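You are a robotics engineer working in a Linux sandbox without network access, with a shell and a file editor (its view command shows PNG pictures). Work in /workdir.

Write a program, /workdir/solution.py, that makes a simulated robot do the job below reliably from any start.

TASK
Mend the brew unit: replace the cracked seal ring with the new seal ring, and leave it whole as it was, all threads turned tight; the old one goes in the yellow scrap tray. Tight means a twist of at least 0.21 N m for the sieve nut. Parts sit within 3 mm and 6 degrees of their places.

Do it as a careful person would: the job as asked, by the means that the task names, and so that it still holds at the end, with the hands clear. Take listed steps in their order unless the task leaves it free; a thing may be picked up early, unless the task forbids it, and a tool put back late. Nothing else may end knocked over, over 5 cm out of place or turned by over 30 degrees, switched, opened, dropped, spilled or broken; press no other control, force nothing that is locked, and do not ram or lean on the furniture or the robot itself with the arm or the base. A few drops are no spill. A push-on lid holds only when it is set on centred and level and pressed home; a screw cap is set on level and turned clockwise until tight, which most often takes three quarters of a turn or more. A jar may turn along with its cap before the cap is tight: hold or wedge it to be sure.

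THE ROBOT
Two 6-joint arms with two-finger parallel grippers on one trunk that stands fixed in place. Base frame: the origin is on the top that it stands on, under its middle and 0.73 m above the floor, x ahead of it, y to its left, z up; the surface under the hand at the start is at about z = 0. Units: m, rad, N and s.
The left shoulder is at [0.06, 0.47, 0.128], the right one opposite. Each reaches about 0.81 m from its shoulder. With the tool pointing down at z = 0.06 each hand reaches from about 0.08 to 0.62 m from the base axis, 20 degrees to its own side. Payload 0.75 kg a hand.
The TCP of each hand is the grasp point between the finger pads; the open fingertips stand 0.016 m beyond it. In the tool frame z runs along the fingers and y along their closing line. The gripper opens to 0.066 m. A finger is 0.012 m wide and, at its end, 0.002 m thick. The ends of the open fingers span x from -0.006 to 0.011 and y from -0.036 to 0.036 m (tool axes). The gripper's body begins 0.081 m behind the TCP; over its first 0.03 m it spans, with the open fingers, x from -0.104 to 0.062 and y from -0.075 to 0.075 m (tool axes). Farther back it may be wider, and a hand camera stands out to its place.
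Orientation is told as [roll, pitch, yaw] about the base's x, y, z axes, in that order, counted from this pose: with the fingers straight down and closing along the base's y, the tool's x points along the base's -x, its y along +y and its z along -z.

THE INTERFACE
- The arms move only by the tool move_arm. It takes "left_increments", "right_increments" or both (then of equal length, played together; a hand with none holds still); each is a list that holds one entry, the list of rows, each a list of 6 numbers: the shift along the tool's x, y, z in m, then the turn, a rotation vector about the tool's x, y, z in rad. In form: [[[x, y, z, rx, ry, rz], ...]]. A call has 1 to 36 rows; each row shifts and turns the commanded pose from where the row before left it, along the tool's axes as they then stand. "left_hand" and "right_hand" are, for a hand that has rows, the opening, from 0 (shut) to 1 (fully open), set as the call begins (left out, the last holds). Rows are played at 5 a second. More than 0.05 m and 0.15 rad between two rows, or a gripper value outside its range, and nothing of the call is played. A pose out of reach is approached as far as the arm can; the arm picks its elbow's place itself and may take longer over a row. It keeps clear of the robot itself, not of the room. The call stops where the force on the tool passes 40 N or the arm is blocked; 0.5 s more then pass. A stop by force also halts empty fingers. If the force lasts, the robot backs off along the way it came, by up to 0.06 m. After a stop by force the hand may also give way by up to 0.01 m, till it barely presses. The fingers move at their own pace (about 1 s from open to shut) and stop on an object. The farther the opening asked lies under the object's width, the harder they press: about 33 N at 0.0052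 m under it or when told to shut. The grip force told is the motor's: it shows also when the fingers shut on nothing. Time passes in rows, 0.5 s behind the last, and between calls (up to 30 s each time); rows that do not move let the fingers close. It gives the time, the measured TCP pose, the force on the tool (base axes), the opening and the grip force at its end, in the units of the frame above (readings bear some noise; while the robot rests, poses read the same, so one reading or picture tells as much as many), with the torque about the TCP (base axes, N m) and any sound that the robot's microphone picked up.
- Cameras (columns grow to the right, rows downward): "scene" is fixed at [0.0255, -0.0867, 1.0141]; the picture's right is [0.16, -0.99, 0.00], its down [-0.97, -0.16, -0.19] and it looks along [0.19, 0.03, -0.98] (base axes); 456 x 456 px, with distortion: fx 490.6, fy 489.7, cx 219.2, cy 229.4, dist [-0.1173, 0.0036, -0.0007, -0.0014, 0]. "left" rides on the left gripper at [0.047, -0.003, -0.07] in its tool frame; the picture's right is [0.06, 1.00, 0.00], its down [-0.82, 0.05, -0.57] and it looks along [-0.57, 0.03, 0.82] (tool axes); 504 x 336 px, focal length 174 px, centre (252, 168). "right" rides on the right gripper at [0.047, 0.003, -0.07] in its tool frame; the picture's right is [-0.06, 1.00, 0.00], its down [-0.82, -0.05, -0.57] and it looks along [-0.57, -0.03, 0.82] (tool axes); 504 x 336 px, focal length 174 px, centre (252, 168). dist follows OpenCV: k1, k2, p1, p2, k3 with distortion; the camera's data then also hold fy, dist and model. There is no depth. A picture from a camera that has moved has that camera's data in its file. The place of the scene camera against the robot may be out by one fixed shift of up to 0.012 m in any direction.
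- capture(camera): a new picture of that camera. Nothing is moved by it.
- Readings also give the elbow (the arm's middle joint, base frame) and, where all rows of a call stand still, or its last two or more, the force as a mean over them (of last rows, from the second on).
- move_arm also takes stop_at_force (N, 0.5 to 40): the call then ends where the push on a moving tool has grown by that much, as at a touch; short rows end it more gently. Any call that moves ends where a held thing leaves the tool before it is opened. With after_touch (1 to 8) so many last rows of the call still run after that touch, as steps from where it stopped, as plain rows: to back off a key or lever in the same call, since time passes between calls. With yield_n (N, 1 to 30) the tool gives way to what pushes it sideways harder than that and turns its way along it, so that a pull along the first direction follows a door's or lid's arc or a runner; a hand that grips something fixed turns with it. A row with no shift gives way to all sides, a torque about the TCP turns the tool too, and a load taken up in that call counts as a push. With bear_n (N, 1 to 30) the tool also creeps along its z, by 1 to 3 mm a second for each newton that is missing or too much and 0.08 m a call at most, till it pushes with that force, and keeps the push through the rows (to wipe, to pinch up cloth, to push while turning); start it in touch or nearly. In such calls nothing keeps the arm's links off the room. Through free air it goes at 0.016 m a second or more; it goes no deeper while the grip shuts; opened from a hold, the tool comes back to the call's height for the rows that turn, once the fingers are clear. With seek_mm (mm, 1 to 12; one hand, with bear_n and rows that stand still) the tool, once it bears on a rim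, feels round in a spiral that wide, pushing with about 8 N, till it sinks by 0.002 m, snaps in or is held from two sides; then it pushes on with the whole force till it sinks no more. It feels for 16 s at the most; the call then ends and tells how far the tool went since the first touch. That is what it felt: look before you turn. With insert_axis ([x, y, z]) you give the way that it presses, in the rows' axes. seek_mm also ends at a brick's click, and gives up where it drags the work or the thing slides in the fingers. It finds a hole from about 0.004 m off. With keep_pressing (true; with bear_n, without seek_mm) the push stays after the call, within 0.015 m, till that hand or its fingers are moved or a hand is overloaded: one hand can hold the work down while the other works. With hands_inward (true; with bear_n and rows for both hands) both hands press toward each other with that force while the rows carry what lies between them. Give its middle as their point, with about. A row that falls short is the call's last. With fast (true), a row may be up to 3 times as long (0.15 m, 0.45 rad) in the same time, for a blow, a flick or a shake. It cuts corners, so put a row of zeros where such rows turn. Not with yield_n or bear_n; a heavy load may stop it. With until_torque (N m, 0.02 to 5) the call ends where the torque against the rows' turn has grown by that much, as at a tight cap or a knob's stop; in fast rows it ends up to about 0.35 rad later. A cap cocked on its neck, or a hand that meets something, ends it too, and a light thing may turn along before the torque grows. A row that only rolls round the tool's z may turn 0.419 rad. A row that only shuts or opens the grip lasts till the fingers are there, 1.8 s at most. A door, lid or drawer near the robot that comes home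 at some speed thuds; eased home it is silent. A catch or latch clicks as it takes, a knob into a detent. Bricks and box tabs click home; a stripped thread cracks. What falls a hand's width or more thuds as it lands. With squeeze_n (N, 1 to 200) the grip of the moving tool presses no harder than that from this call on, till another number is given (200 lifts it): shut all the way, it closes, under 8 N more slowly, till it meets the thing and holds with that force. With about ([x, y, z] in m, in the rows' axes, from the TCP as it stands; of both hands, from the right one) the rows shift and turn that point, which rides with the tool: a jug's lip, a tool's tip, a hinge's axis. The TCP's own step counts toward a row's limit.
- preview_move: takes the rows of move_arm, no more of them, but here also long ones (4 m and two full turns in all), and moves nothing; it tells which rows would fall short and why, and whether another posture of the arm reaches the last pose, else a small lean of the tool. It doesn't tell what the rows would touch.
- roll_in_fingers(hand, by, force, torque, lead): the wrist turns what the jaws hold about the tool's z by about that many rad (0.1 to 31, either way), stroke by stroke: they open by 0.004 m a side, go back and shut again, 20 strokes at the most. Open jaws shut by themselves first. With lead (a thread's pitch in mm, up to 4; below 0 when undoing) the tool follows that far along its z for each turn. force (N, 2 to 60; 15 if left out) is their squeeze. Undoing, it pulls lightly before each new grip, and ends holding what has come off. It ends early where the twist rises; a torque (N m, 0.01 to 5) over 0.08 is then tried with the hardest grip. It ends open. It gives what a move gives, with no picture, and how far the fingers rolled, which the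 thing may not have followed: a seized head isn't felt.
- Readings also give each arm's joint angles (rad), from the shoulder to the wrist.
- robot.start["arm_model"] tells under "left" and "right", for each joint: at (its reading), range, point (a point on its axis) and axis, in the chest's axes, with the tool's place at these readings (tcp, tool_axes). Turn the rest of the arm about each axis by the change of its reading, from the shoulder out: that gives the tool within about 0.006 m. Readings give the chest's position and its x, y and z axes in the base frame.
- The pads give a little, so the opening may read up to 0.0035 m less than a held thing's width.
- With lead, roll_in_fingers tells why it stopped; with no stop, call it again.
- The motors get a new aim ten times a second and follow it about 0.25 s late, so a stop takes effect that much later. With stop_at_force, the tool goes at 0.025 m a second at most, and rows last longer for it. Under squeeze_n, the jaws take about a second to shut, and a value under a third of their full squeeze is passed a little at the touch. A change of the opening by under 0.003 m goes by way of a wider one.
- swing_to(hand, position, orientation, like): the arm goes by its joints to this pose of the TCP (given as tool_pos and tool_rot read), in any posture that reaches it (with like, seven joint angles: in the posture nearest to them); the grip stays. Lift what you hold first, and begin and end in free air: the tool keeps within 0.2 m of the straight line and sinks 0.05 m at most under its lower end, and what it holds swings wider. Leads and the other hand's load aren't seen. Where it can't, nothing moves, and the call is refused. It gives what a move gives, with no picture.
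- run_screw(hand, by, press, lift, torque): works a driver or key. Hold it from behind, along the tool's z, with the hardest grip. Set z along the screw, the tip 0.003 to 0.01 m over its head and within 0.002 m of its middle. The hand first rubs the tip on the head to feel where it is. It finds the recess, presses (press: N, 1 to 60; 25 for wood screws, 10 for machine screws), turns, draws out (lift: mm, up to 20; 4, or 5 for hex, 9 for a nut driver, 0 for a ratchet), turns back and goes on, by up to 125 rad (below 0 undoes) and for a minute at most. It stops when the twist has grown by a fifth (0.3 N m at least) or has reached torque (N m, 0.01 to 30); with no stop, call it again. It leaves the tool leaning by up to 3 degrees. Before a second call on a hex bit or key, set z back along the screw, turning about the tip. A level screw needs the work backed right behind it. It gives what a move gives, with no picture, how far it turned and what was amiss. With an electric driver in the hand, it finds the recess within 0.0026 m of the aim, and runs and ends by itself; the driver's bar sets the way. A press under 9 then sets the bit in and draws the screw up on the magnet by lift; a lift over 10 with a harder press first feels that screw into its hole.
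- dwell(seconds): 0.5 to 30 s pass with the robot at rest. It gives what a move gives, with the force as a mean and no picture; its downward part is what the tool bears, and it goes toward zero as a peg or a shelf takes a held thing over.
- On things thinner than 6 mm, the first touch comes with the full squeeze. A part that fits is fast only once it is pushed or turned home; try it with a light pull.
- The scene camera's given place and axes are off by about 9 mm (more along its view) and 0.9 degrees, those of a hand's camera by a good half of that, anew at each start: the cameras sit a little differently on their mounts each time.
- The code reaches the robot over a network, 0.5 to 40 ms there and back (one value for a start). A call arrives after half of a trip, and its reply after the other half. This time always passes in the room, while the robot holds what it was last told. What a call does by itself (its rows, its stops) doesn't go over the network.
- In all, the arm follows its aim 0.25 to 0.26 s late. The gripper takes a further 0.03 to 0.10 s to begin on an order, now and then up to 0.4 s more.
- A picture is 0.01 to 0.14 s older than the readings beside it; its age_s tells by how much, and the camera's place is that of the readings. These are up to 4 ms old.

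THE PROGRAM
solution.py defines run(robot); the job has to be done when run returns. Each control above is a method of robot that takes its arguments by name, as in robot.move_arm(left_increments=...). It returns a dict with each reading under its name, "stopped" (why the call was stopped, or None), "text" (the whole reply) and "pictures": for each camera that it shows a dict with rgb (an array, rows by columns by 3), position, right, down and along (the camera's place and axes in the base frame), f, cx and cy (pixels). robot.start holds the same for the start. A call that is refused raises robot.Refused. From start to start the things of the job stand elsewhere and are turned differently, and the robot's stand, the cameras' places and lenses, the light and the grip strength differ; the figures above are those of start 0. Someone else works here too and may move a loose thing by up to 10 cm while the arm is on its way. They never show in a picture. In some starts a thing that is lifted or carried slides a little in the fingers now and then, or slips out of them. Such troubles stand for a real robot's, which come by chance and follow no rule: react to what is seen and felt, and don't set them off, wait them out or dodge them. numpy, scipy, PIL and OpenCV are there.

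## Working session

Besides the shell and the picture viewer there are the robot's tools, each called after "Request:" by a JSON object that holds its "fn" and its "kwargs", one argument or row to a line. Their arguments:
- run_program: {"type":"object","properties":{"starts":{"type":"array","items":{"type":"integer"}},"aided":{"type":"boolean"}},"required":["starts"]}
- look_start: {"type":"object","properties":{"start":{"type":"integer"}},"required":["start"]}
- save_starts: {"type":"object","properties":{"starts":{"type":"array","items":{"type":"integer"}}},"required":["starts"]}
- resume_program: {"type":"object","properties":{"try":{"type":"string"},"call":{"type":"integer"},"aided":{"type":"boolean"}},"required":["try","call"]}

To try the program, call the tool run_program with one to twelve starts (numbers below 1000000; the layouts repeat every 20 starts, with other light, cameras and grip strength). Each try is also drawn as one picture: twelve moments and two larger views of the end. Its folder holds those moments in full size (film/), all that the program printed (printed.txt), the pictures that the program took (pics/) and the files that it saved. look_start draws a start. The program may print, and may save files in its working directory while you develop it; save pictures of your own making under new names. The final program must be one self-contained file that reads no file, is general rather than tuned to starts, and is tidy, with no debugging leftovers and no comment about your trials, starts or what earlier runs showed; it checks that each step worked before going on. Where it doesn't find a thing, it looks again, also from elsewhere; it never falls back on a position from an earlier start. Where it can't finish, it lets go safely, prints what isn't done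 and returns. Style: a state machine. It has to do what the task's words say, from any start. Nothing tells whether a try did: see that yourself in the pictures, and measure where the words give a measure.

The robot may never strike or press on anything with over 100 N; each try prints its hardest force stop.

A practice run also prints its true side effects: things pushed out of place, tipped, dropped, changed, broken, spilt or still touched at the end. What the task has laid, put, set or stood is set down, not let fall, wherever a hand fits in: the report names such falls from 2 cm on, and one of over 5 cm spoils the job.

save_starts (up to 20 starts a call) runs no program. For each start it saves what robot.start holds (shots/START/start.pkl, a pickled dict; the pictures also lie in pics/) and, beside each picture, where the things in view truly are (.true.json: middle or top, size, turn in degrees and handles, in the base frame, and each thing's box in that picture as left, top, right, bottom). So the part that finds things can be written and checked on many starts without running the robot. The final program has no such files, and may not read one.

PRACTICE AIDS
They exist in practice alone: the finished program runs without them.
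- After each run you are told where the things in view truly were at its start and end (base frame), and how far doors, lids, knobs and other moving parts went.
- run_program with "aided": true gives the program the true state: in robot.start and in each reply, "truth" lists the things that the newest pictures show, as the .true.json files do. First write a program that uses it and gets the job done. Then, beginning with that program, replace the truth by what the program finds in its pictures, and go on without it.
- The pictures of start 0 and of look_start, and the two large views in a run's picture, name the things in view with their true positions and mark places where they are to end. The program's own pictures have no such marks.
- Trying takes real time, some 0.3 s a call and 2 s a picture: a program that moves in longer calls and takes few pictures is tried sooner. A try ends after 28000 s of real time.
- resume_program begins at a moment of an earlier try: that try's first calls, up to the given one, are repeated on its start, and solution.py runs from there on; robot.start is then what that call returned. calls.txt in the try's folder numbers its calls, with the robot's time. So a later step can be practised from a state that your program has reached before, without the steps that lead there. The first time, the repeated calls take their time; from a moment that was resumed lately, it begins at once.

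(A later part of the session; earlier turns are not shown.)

View /workdir/v/sc0.png

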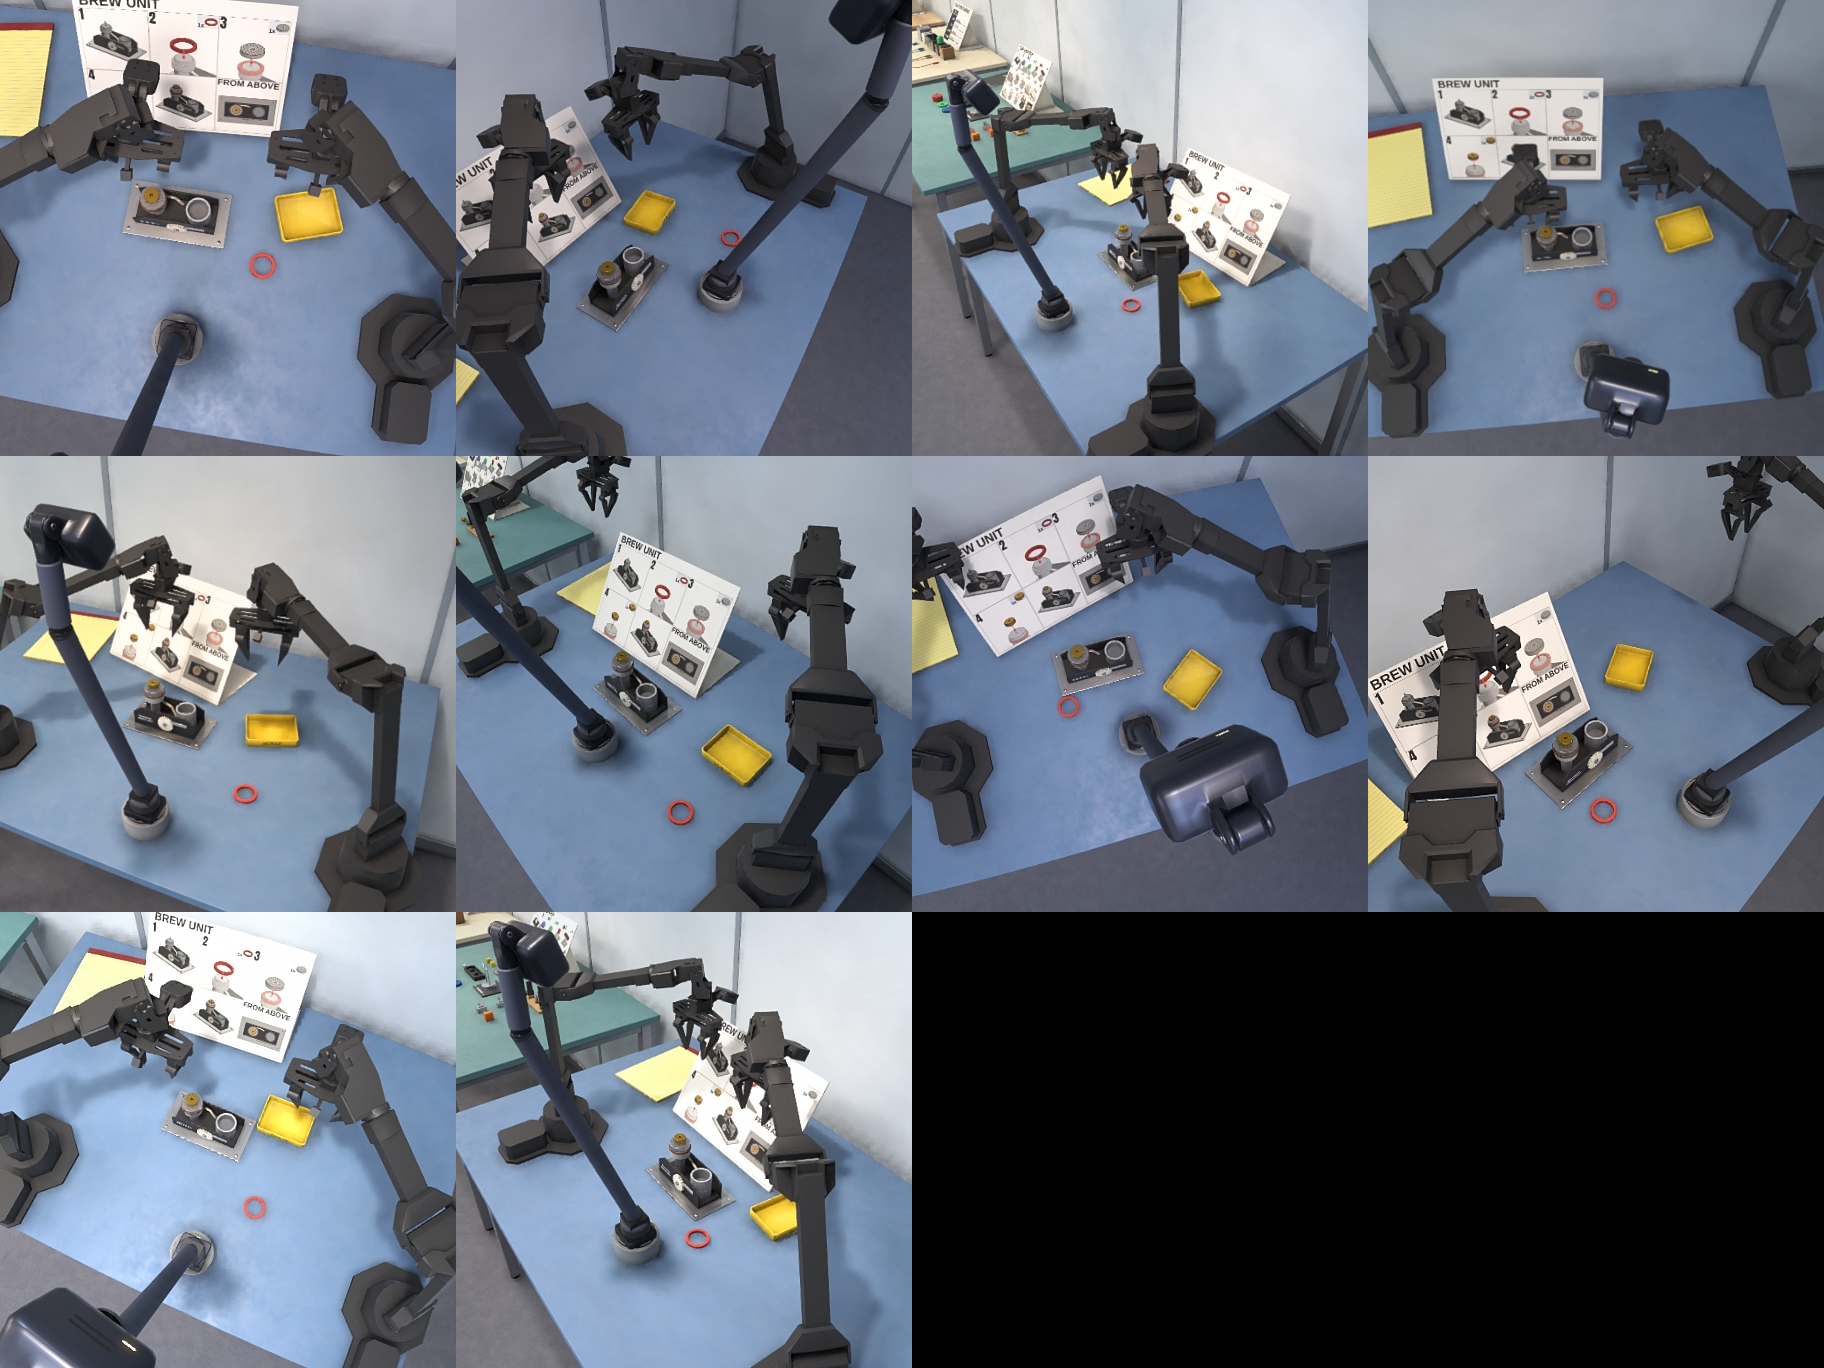

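View /workdir/v/sc1.png

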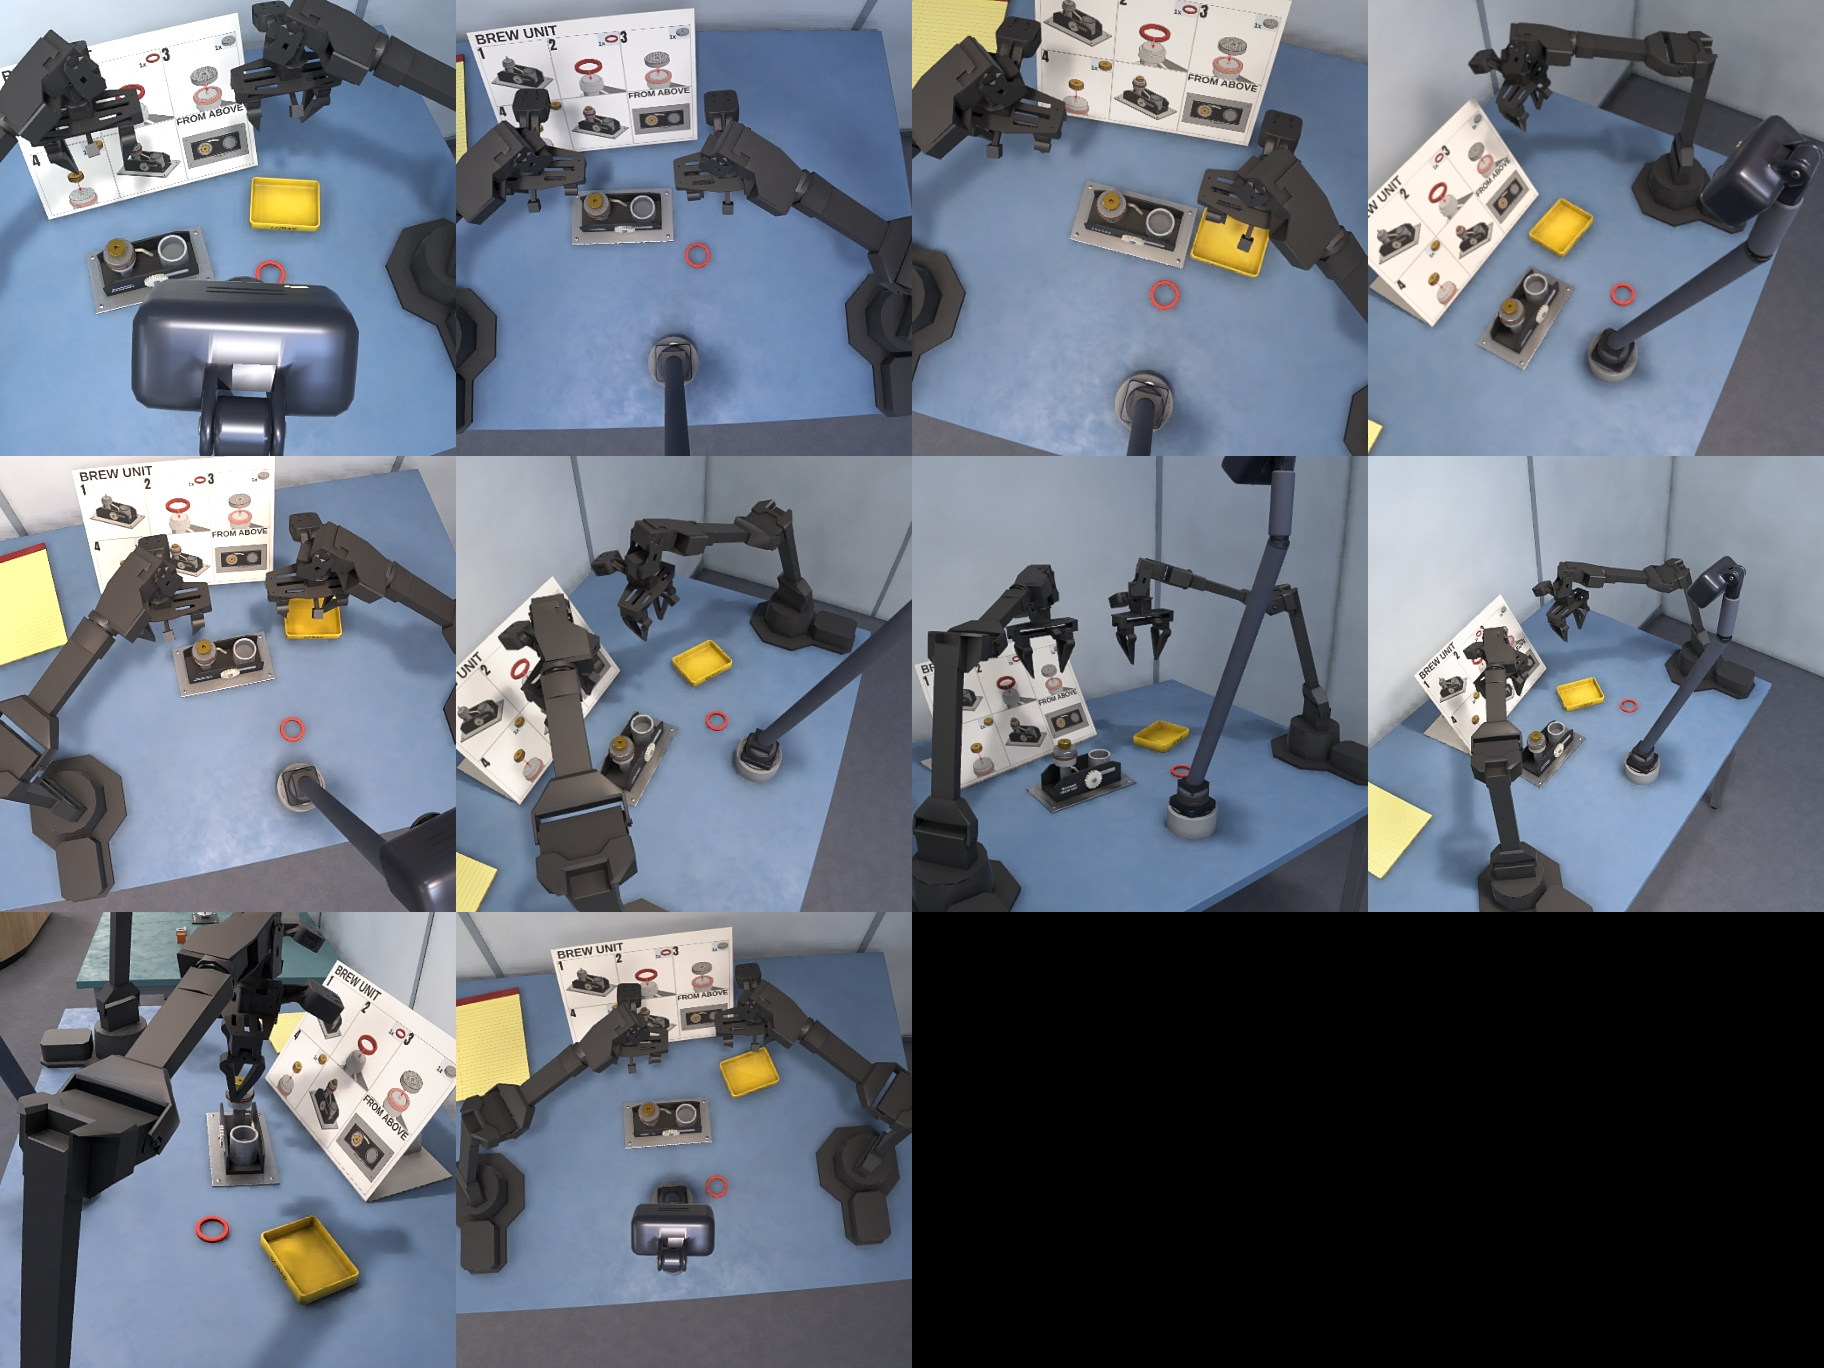

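View /workdir/v/a.png

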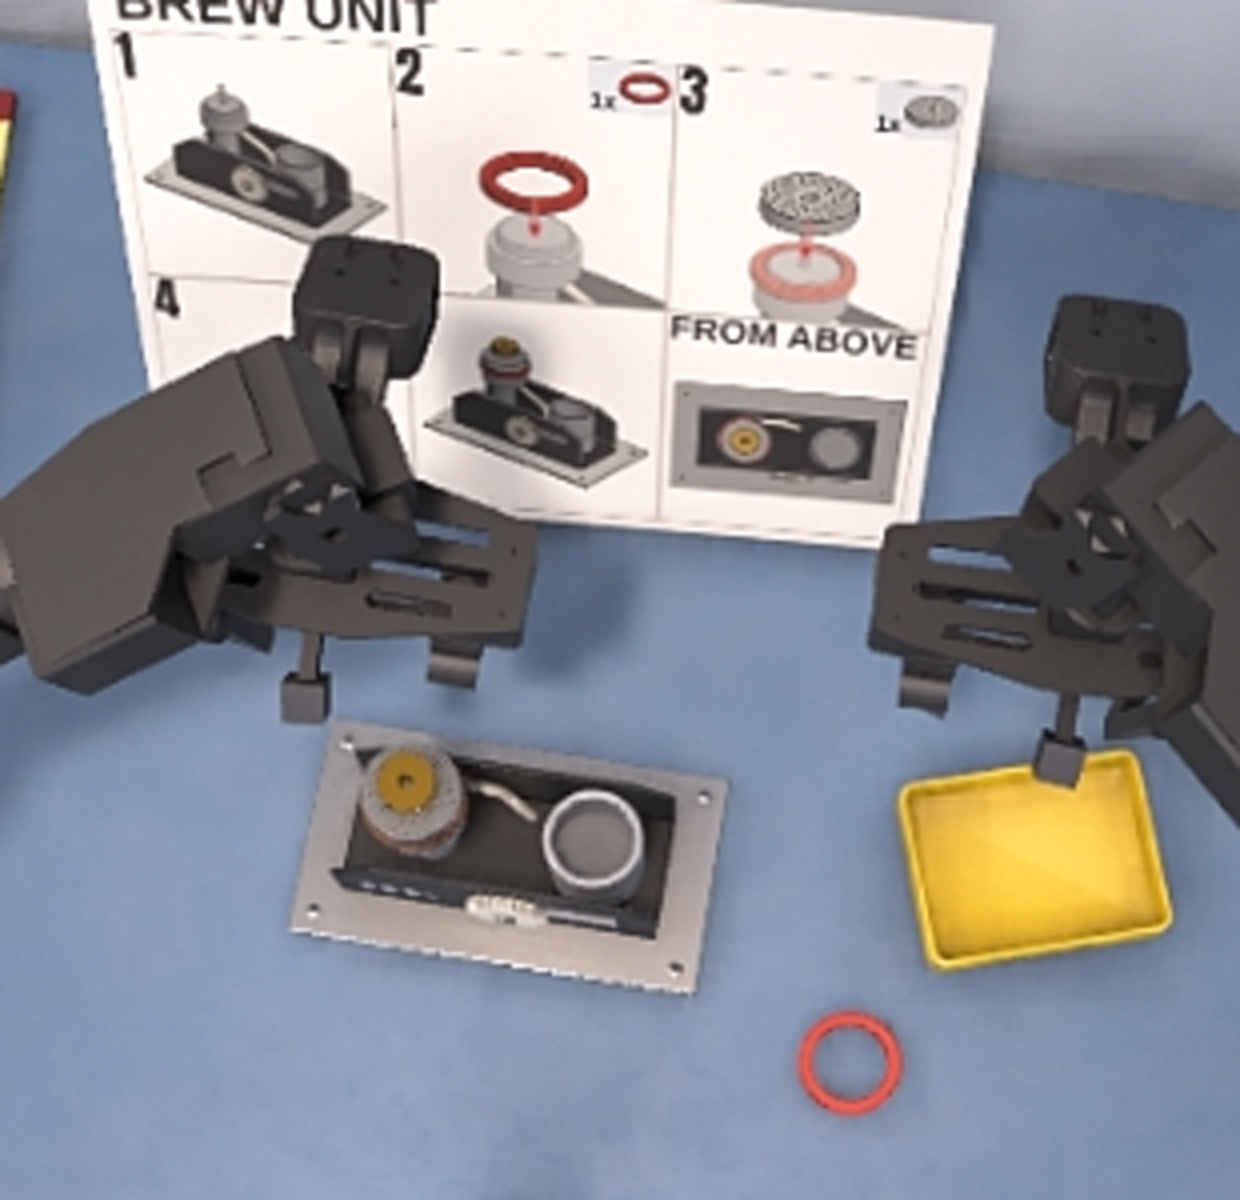

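```bash
cd /workdir; python3 -c "
import pickle,json
for i in range(20):
    d=pickle.load(open(f'shots/{i}/start.pkl','rb'))
    T={}
    for c in ['scene','left','right']:
        for t in json.load(open(f'shots/{i}/pics/000_{c}.true.json'))['things']: T.setdefault(t['name'],t)
    print('---',i,'L',d['left_tool_pos'],d['left_tool_rot'],'R',d['right_tool_pos'],d['right_tool_rot'],d['chest position'], d['arm_model']['left']['point'][1],d['pictures']['left']['f'],d['pictures']['left']['rgb'].shape,d['pictures']['left'].get('dist'),d['pictures']['scene']['position'])
    for n,t in T.items(): print('   ',n,t.get('centre',t.get('top')),t['size'],t['yaw'],t.get('foot_top_z'))
"
```

```text
--- 0 L [0.2732, 0.0928, 0.2753] [0.012, 0.009, -0.005] R [0.3009, -0.1852, 0.2759] [-0.009, 0.009, 0.005] [-0.0002, -0.0, 0.128] [0.06, 0.47, 0.0] 174.3 (336, 504, 3) None [ 0.0255 -0.0867  1.0141]
    new seal ring [0.178, -0.146, 0.004] [0.054, 0.054, 0.008] 31.0 [0.0, 0.008]
    shower sieve [0.26, 0.09, 0.105] [0.049, 0.047, 0.01] -90.0 [0.1, 0.11]
    sieve nut [0.26, 0.09, 0.118] [0.028, 0.027, 0.016] -90.0 [0.11, 0.126]
    cracked seal ring [0.26, 0.09, 0.096] [0.054, 0.054, 0.008] -90.0 [0.092, 0.1]
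    yellow scrap tray [0.299, -0.226, 0.004] [0.124, 0.094] -71.0 None
    scrap tray [0.299, -0.226, 0.013] [0.13, 0.1, 0.025] -71.0 [0.0, 0.025]
    leaflet [0.547, 0.077, 0.133] [0.42, 0.193, 0.265] -86.0 [0.0, 0.265]
--- 1 L [0.3026, 0.1826, 0.2985] [0.011, 0.009, -0.003] R [0.2775, -0.0795, 0.2746] [-0.015, 0.009, 0.005] [0.0001, 0.0, 0.128] [0.06, 0.47, 0.0] 174.3 (336, 504, 3) None [-0.1802  0.5039  0.8224]
    new seal ring [0.056, -0.171, 0.004] [0.054, 0.054, 0.008] -69.0 [0.0, 0.008]
    shower sieve [0.21, 0.14, 0.105] [0.049, 0.047, 0.01] -90.0 [0.1, 0.11]
    sieve nut [0.21, 0.14, 0.118] [0.028, 0.027, 0.016] -90.0 [0.11, 0.126]
    cracked seal ring [0.21, 0.14, 0.096] [0.054, 0.054, 0.008] -90.0 [0.092, 0.1]
    yellow scrap tray [0.288, -0.131, 0.004] [0.124, 0.094] -83.0 None
    scrap tray [0.288, -0.131, 0.013] [0.13, 0.1, 0.025] -83.0 [0.0, 0.025]
    leaflet [0.503, 0.071, 0.133] [0.42, 0.193, 0.265] -96.0 [0.0, 0.265]
--- 2 L [0.2955, 0.1939, 0.2759] [0.012, 0.009, -0.004] R [0.279, -0.0717, 0.2748] [-0.012, 0.01, 0.007] [0.0, -0.0001, 0.128] [0.06, 0.47, 0.0] 174.3 (336, 504, 3) None [-0.3954 -1.0925  1.0594]
    new seal ring [0.211, -0.063, 0.004] [0.054, 0.054, 0.008] -75.0 [0.0, 0.008]
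    shower sieve [0.31, 0.14, 0.105] [0.049, 0.047, 0.01] -90.0 [0.1, 0.11]
    sieve nut [0.31, 0.14, 0.118] [0.028, 0.027, 0.016] -90.0 [0.11, 0.126]
    cracked seal ring [0.31, 0.14, 0.096] [0.054, 0.054, 0.008] -90.0 [0.092, 0.1]
    yellow scrap tray [0.406, -0.112, 0.004] [0.124, 0.094] -101.0 None
    scrap tray [0.406, -0.112, 0.013] [0.13, 0.1, 0.025] -101.0 [0.0, 0.025]
    leaflet [0.614, 0.04, 0.133] [0.42, 0.193, 0.265] -82.0 [0.0, 0.265]
--- 3 L [0.2681, 0.1076, 0.3084] [0.014, 0.007, -0.004] R [0.3203, -0.1487, 0.2753] [-0.012, 0.009, 0.005] [0.0002, -0.0002, 0.128] [0.06, 0.47, 0.0] 174.3 (336, 504, 3) None [-0.1715  0.0452  1.3958]
    new seal ring [0.16, -0.044, 0.004] [0.054, 0.054, 0.008] 23.0 [0.0, 0.008]
    shower sieve [0.31, 0.09, 0.105] [0.049, 0.047, 0.01] -90.0 [0.1, 0.11]
    sieve nut [0.31, 0.09, 0.118] [0.028, 0.027, 0.016] -90.0 [0.11, 0.126]
    cracked seal ring [0.31, 0.09, 0.096] [0.054, 0.054, 0.008] -90.0 [0.092, 0.1]
    yellow scrap tray [0.323, -0.271, 0.004] [0.124, 0.094] -78.0 None
    scrap tray [0.323, -0.271, 0.013] [0.13, 0.1, 0.025] -78.0 [0.0, 0.025]
    leaflet [0.611, 0.132, 0.133] [0.42, 0.193, 0.265] -96.0 [0.0, 0.265]
--- 4 L [0.3327, 0.1185, 0.2746] [0.014, 0.009, -0.005] R [0.3203, -0.1478, 0.2754] [-0.012, 0.011, 0.005] [0.0, 0.0001, 0.1279] [0.06, 0.47, 0.0] 174.3 (336, 504, 3) None [-0.6454 -0.4245  0.9415]
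    new seal ring [0.158, -0.167, 0.004] [0.054, 0.054, 0.008] 19.0 [0.0, 0.008]
    shower sieve [0.31, 0.14, 0.105] [0.049, 0.047, 0.01] -90.0 [0.1, 0.11]
    sieve nut [0.31, 0.14, 0.118] [0.028, 0.027, 0.016] -90.0 [0.11, 0.126]
    cracked seal ring [0.31, 0.14, 0.096] [0.054, 0.054, 0.008] -90.0 [0.092, 0.1]
    yellow scrap tray [0.379, -0.155, 0.004] [0.124, 0.094] -69.0 None
    scrap tray [0.379, -0.155, 0.013] [0.13, 0.1, 0.025] -69.0 [0.0, 0.025]
    leaflet [0.574, 0.194, 0.133] [0.42, 0.193, 0.265] -105.0 [0.0, 0.265]
--- 5 L [0.3968, 0.47, 0.3011] [0.002, 0.014, -0.003] R [0.3162, -0.2734, 0.3079] [-0.009, 0.009, 0.004] [0.0002, 0.0001, 0.1281] [0.06, 0.47, 0.0] 174.3 (336, 504, 3) None [-0.2468 -0.5405  0.8244]
    new seal ring [0.026, -0.26, 0.004] [0.054, 0.054, 0.008] -112.0 [0.0, 0.008]
    shower sieve [0.16, 0.09, 0.105] [0.049, 0.047, 0.01] -90.0 [0.1, 0.11]
    sieve nut [0.16, 0.09, 0.118] [0.028, 0.027, 0.016] -90.0 [0.11, 0.126]
    cracked seal ring [0.16, 0.09, 0.096] [0.054, 0.054, 0.008] -90.0 [0.092, 0.1]
    yellow scrap tray [0.211, -0.247, 0.004] [0.124, 0.094] -87.0 None
    notepad [0.42, 0.52, 0.004] [0.21, 0.297, 0.008] -83.0 [0.0, 0.008]
    scrap tray [0.211, -0.247, 0.013] [0.13, 0.1, 0.025] -87.0 [0.0, 0.025]
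    leaflet [0.35, 0.158, 0.133] [0.42, 0.193, 0.265] -86.0 [0.0, 0.265]
--- 6 L [0.3639, 0.3205, 0.2762] [0.007, 0.011, -0.002] R [0.2808, -0.0676, 0.2743] [-0.014, 0.009, 0.003] [-0.0001, 0.0001, 0.1281] [0.06, 0.47, 0.0] 174.3 (336, 504, 3) None [-0.1044  0.0759  0.9892]
    new seal ring [0.118, 0.15, 0.004] [0.054, 0.054, 0.008] -132.0 [0.0, 0.008]
    shower sieve [0.21, 0.09, 0.105] [0.049, 0.047, 0.01] -90.0 [0.1, 0.11]
    sieve nut [0.21, 0.09, 0.118] [0.028, 0.027, 0.016] -90.0 [0.11, 0.126]
    cracked seal ring [0.21, 0.09, 0.096] [0.054, 0.054, 0.008] -90.0 [0.092, 0.1]
    yellow scrap tray [0.097, -0.171, 0.004] [0.124, 0.094] -53.0 None
    leaflet [0.447, 0.122, 0.133] [0.42, 0.193, 0.265] -74.0 [0.0, 0.265]
    scrap tray [0.097, -0.171, 0.013] [0.13, 0.1, 0.025] -53.0 [0.0, 0.025]
    notepad [0.47, 0.52, 0.004] [0.21, 0.297, 0.008] -83.0 [0.0, 0.008]
--- 7 L [0.3368, 0.2473, 0.2767] [0.007, 0.007, -0.002] R [0.3007, -0.47, 0.3253] [-0.002, 0.011, 0.003] [-0.0002, -0.0001, 0.1279] [0.06, 0.47, 0.0] 174.3 (336, 504, 3) None [-0.1423  0.4869  0.873 ]
    new seal ring [0.138, 0.153, 0.004] [0.054, 0.054, 0.008] 7.0 [0.0, 0.008]
    shower sieve [0.26, 0.14, 0.105] [0.049, 0.047, 0.01] -90.0 [0.1, 0.11]
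    sieve nut [0.26, 0.14, 0.118] [0.028, 0.027, 0.016] -90.0 [0.11, 0.126]
    cracked seal ring [0.26, 0.14, 0.096] [0.054, 0.054, 0.008] -90.0 [0.092, 0.1]
    yellow scrap tray [0.367, -0.182, 0.004] [0.124, 0.094] -62.0 None
    leaflet [0.46, 0.184, 0.133] [0.42, 0.193, 0.265] -96.0 [0.0, 0.265]
    scrap tray [0.367, -0.182, 0.013] [0.13, 0.1, 0.025] -62.0 [0.0, 0.025]
--- 8 L [0.2944, 0.1962, 0.2763] [0.01, 0.007, -0.002] R [0.3309, -0.1217, 0.275] [-0.011, 0.01, 0.009] [0.0, 0.0, 0.1279] [0.06, 0.47, 0.0] 174.3 (336, 504, 3) None [-0.0318 -0.0852  1.0018]
    new seal ring [0.16, -0.091, 0.004] [0.054, 0.054, 0.008] -34.0 [0.0, 0.008]
    shower sieve [0.31, 0.14, 0.105] [0.049, 0.047, 0.01] -90.0 [0.1, 0.11]
    sieve nut [0.31, 0.14, 0.118] [0.028, 0.027, 0.016] -90.0 [0.11, 0.126]
    cracked seal ring [0.31, 0.14, 0.096] [0.054, 0.054, 0.008] -90.0 [0.092, 0.1]
    yellow scrap tray [0.398, -0.08, 0.004] [0.124, 0.094] -89.0 None
    scrap tray [0.398, -0.08, 0.013] [0.13, 0.1, 0.025] -89.0 [0.0, 0.025]
    leaflet [0.641, 0.208, 0.133] [0.42, 0.193, 0.265] -87.0 [0.0, 0.265]
--- 9 L [0.3342, 0.2512, 0.276] [0.009, 0.01, -0.002] R [0.2868, -0.0347, 0.2757] [-0.01, 0.005, 0.003] [-0.0001, 0.0, 0.128] [0.06, 0.47, 0.0] 174.3 (336, 504, 3) None [-0.3639 -0.7241  0.9387]
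    new seal ring [0.123, -0.057, 0.004] [0.054, 0.054, 0.008] 64.0 [0.0, 0.008]
    shower sieve [0.21, 0.14, 0.105] [0.049, 0.047, 0.01] -90.0 [0.1, 0.11]
    sieve nut [0.21, 0.14, 0.118] [0.028, 0.027, 0.016] -90.0 [0.11, 0.126]
    cracked seal ring [0.21, 0.14, 0.096] [0.054, 0.054, 0.008] -90.0 [0.092, 0.1]
    yellow scrap tray [0.324, -0.118, 0.004] [0.124, 0.094] -5.0 None
    leaflet [0.447, 0.175, 0.133] [0.42, 0.193, 0.265] -90.0 [0.0, 0.265]
    scrap tray [0.324, -0.118, 0.013] [0.13, 0.1, 0.025] -5.0 [0.0, 0.025]
    notepad [0.47, 0.57, 0.004] [0.21, 0.297, 0.008] -83.0 [0.0, 0.008]
--- 10 L [0.2805, 0.0685, 0.2746] [0.016, 0.008, -0.003] R [0.2882, -0.2048, 0.2759] [-0.011, 0.009, 0.005] [-0.0, -0.0, 0.1278] [0.06, 0.47, 0.0] 174.3 (336, 504, 3) None [-0.176   0.0169  0.9445]
    new seal ring [0.141, -0.158, 0.004] [0.054, 0.054, 0.008] 25.0 [0.0, 0.008]
    shower sieve [0.21, 0.09, 0.105] [0.049, 0.047, 0.01] -90.0 [0.1, 0.11]
    sieve nut [0.21, 0.09, 0.118] [0.028, 0.027, 0.016] -90.0 [0.11, 0.126]
    cracked seal ring [0.21, 0.09, 0.096] [0.054, 0.054, 0.008] -90.0 [0.092, 0.1]
    yellow scrap tray [0.268, -0.225, 0.004] [0.124, 0.094] -109.0 None
    leaflet [0.46, 0.01, 0.133] [0.42, 0.193, 0.265] -88.0 [0.0, 0.265]
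    scrap tray [0.268, -0.225, 0.013] [0.13, 0.1, 0.025] -109.0 [0.0, 0.025]
--- 11 L [0.2911, 0.2008, 0.2755] [0.012, 0.01, -0.003] R [0.2744, -0.0887, 0.2756] [-0.012, 0.009, 0.007] [-0.0001, -0.0001, 0.128] [0.06, 0.47, 0.0] 174.3 (336, 504, 3) None [ 0.053  -0.0066  1.0307]
    new seal ring [0.218, -0.059, 0.004] [0.054, 0.054, 0.008] -147.0 [0.0, 0.008]
    shower sieve [0.31, 0.14, 0.105] [0.049, 0.047, 0.01] -90.0 [0.1, 0.11]
    sieve nut [0.31, 0.14, 0.118] [0.028, 0.027, 0.016] -90.0 [0.11, 0.126]
    cracked seal ring [0.31, 0.14, 0.096] [0.054, 0.054, 0.008] -90.0 [0.092, 0.1]
    yellow scrap tray [0.418, -0.158, 0.004] [0.124, 0.094] -93.0 None
    scrap tray [0.418, -0.158, 0.013] [0.13, 0.1, 0.025] -93.0 [0.0, 0.025]
    leaflet [0.562, 0.146, 0.133] [0.42, 0.193, 0.265] -86.0 [0.0, 0.265]
--- 12 L [0.3193, 0.2701, 0.3038] [0.009, 0.012, 0.0] R [0.2829, -0.0587, 0.2744] [-0.014, 0.009, 0.004] [0.0, -0.0, 0.1281] [0.06, 0.47, 0.0] 174.3 (336, 504, 3) None [0.0909 0.0451 1.0032]
    new seal ring [0.194, 0.011, 0.004] [0.054, 0.054, 0.008] -10.0 [0.0, 0.008]
    shower sieve [0.31, 0.14, 0.105] [0.049, 0.047, 0.01] -90.0 [0.1, 0.11]
    sieve nut [0.31, 0.14, 0.118] [0.028, 0.027, 0.016] -90.0 [0.11, 0.126]
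    cracked seal ring [0.31, 0.14, 0.096] [0.054, 0.054, 0.008] -90.0 [0.092, 0.1]
    yellow scrap tray [0.319, -0.083, 0.004] [0.124, 0.094] -93.0 None
    scrap tray [0.319, -0.083, 0.013] [0.13, 0.1, 0.025] -93.0 [0.0, 0.025]
    leaflet [0.597, 0.141, 0.133] [0.42, 0.193, 0.265] -85.0 [0.0, 0.265]
--- 13 L [0.3966, 0.4695, 0.2703] [0.002, 0.014, 0.002] R [0.3594, -0.3024, 0.2762] [-0.005, 0.014, 0.004] [-0.0001, 0.0002, 0.1279] [0.06, 0.47, 0.0] 174.3 (336, 504, 3) None [-0.1369  0.3496  1.0595]
    new seal ring [0.047, -0.145, 0.004] [0.054, 0.054, 0.008] -160.0 [0.0, 0.008]
    shower sieve [0.21, 0.04, 0.105] [0.049, 0.047, 0.01] -90.0 [0.1, 0.11]
    sieve nut [0.21, 0.04, 0.118] [0.028, 0.027, 0.016] -90.0 [0.11, 0.126]
    cracked seal ring [0.21, 0.04, 0.096] [0.054, 0.054, 0.008] -90.0 [0.092, 0.1]
    yellow scrap tray [0.254, -0.231, 0.004] [0.124, 0.094] -97.0 None
    notepad [0.47, 0.47, 0.004] [0.21, 0.297, 0.008] -83.0 [0.0, 0.008]
    scrap tray [0.254, -0.231, 0.013] [0.13, 0.1, 0.025] -97.0 [0.0, 0.025]
    leaflet [0.463, -0.091, 0.133] [0.42, 0.193, 0.265] -92.0 [0.0, 0.265]
--- 14 L [0.2939, 0.1973, 0.2756] [0.011, 0.009, -0.002] R [0.2852, -0.0468, 0.2743] [-0.016, 0.008, 0.003] [-0.0001, 0.0001, 0.128] [0.06, 0.47, 0.0] 174.3 (336, 504, 3) None [-0.058   0.1695  1.0317]
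    new seal ring [0.128, -0.017, 0.004] [0.054, 0.054, 0.008] 4.0 [0.0, 0.008]
    shower sieve [0.31, 0.14, 0.105] [0.049, 0.047, 0.01] -90.0 [0.1, 0.11]
    sieve nut [0.31, 0.14, 0.118] [0.028, 0.027, 0.016] -90.0 [0.11, 0.126]
    cracked seal ring [0.31, 0.14, 0.096] [0.054, 0.054, 0.008] -90.0 [0.092, 0.1]
    yellow scrap tray [0.377, -0.127, 0.004] [0.124, 0.094] -101.0 None
    scrap tray [0.377, -0.127, 0.013] [0.13, 0.1, 0.025] -101.0 [0.0, 0.025]
    leaflet [0.619, 0.135, 0.133] [0.42, 0.193, 0.265] -97.0 [0.0, 0.265]
--- 15 L [0.31, 0.1694, 0.2755] [0.012, 0.009, -0.004] R [0.282, -0.0625, 0.275] [-0.014, 0.009, 0.005] [0.0, -0.0001, 0.128] [0.06, 0.47, 0.0] 174.3 (336, 504, 3) None [-0.0255  0.4881  0.8676]
    new seal ring [0.124, -0.066, 0.004] [0.054, 0.054, 0.008] 78.0 [0.0, 0.008]
    shower sieve [0.26, 0.14, 0.105] [0.049, 0.047, 0.01] -90.0 [0.1, 0.11]
    sieve nut [0.26, 0.14, 0.118] [0.028, 0.027, 0.016] -90.0 [0.11, 0.126]
    cracked seal ring [0.26, 0.14, 0.096] [0.054, 0.054, 0.008] -90.0 [0.092, 0.1]
    yellow scrap tray [0.225, -0.216, 0.004] [0.124, 0.094] -122.0 None
    leaflet [0.517, 0.099, 0.133] [0.42, 0.193, 0.265] -92.0 [0.0, 0.265]
    scrap tray [0.225, -0.216, 0.013] [0.13, 0.1, 0.025] -122.0 [0.0, 0.025]
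--- 16 L [0.3243, 0.1391, 0.2751] [0.012, 0.01, -0.003] R [0.2768, -0.0823, 0.2748] [-0.014, 0.007, 0.005] [0.0, -0.0, 0.1278] [0.06, 0.47, 0.0] 174.3 (336, 504, 3) None [-0.69    0.6599  0.6393]
    new seal ring [0.179, -0.128, 0.004] [0.054, 0.054, 0.008] 125.0 [0.0, 0.008]
    shower sieve [0.26, 0.14, 0.105] [0.049, 0.047, 0.01] -90.0 [0.1, 0.11]
    sieve nut [0.26, 0.14, 0.118] [0.028, 0.027, 0.016] -90.0 [0.11, 0.126]
    cracked seal ring [0.26, 0.14, 0.096] [0.054, 0.054, 0.008] -90.0 [0.092, 0.1]
    yellow scrap tray [0.347, -0.2, 0.004] [0.124, 0.094] -71.0 None
    leaflet [0.532, 0.147, 0.133] [0.42, 0.193, 0.265] -81.0 [0.0, 0.265]
    scrap tray [0.347, -0.2, 0.013] [0.13, 0.1, 0.025] -71.0 [0.0, 0.025]
--- 17 L [0.3067, 0.1754, 0.2757] [0.011, 0.011, -0.002] R [0.3284, -0.129, 0.2749] [-0.012, 0.011, 0.005] [-0.0001, -0.0, 0.1279] [0.06, 0.47, 0.0] 174.3 (336, 504, 3) None [-0.4478  0.8783  1.2851]
    new seal ring [0.163, -0.195, 0.004] [0.054, 0.054, 0.008] -9.0 [0.0, 0.008]
    shower sieve [0.26, 0.14, 0.105] [0.049, 0.047, 0.01] -90.0 [0.1, 0.11]
    sieve nut [0.26, 0.14, 0.118] [0.028, 0.027, 0.016] -90.0 [0.11, 0.126]
    cracked seal ring [0.26, 0.14, 0.096] [0.054, 0.054, 0.008] -90.0 [0.092, 0.1]
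    yellow scrap tray [0.314, -0.144, 0.004] [0.124, 0.094] -126.0 None
    scrap tray [0.314, -0.144, 0.013] [0.13, 0.1, 0.025] -126.0 [0.0, 0.025]
    leaflet [0.554, 0.033, 0.133] [0.42, 0.193, 0.265] -83.0 [0.0, 0.265]
--- 18 L [0.3182, 0.1525, 0.2752] [0.012, 0.01, -0.003] R [0.2765, -0.0845, 0.2752] [-0.014, 0.007, 0.005] [0.0002, 0.0001, 0.1282] [0.06, 0.47, 0.0] 174.3 (336, 504, 3) None [ 0.2265 -0.6855  0.652 ]
    new seal ring [0.244, -0.11, 0.004] [0.054, 0.054, 0.008] -13.0 [0.0, 0.008]
    shower sieve [0.31, 0.14, 0.105] [0.049, 0.047, 0.01] -90.0 [0.1, 0.11]
    sieve nut [0.31, 0.14, 0.118] [0.028, 0.027, 0.016] -90.0 [0.11, 0.126]
    cracked seal ring [0.31, 0.14, 0.096] [0.054, 0.054, 0.008] -90.0 [0.092, 0.1]
    yellow scrap tray [0.385, -0.185, 0.004] [0.124, 0.094] -70.0 None
    leaflet [0.542, 0.164, 0.133] [0.42, 0.193, 0.265] -73.0 [0.0, 0.265]
    scrap tray [0.385, -0.185, 0.013] [0.13, 0.1, 0.025] -70.0 [0.0, 0.025]
--- 19 L [0.28, 0.0664, 0.2743] [0.015, 0.007, -0.005] R [0.2986, -0.1883, 0.2764] [-0.01, 0.009, 0.003] [-0.0, -0.0001, 0.1279] [0.06, 0.47, 0.0] 174.3 (336, 504, 3) None [-0.1759 -0.0162  1.3714]
    new seal ring [0.036, -0.111, 0.004] [0.054, 0.054, 0.008] -168.0 [0.0, 0.008]
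    shower sieve [0.21, 0.04, 0.105] [0.049, 0.047, 0.01] -90.0 [0.1, 0.11]
    sieve nut [0.21, 0.04, 0.118] [0.028, 0.027, 0.016] -90.0 [0.11, 0.126]
    cracked seal ring [0.21, 0.04, 0.096] [0.054, 0.054, 0.008] -90.0 [0.092, 0.1]
    yellow scrap tray [0.324, -0.221, 0.004] [0.124, 0.094] -74.0 None
    scrap tray [0.324, -0.221, 0.013] [0.13, 0.1, 0.025] -74.0 [0.0, 0.025]
    leaflet [0.524, 0.022, 0.133] [0.42, 0.193, 0.265] -87.0 [0.0, 0.265]
```

```bash
cd /workdir; python3 -c "
import cv2,numpy as np
ims=[cv2.imread(f'shots/{i}/pics/000_left.png') for i in range(20)]
cv2.imwrite(f'v/l.png',np.vstack([np.hstack(ims[k*4:k*4+4]) for k in range(5)]))
"
```

```text
(no output)
```

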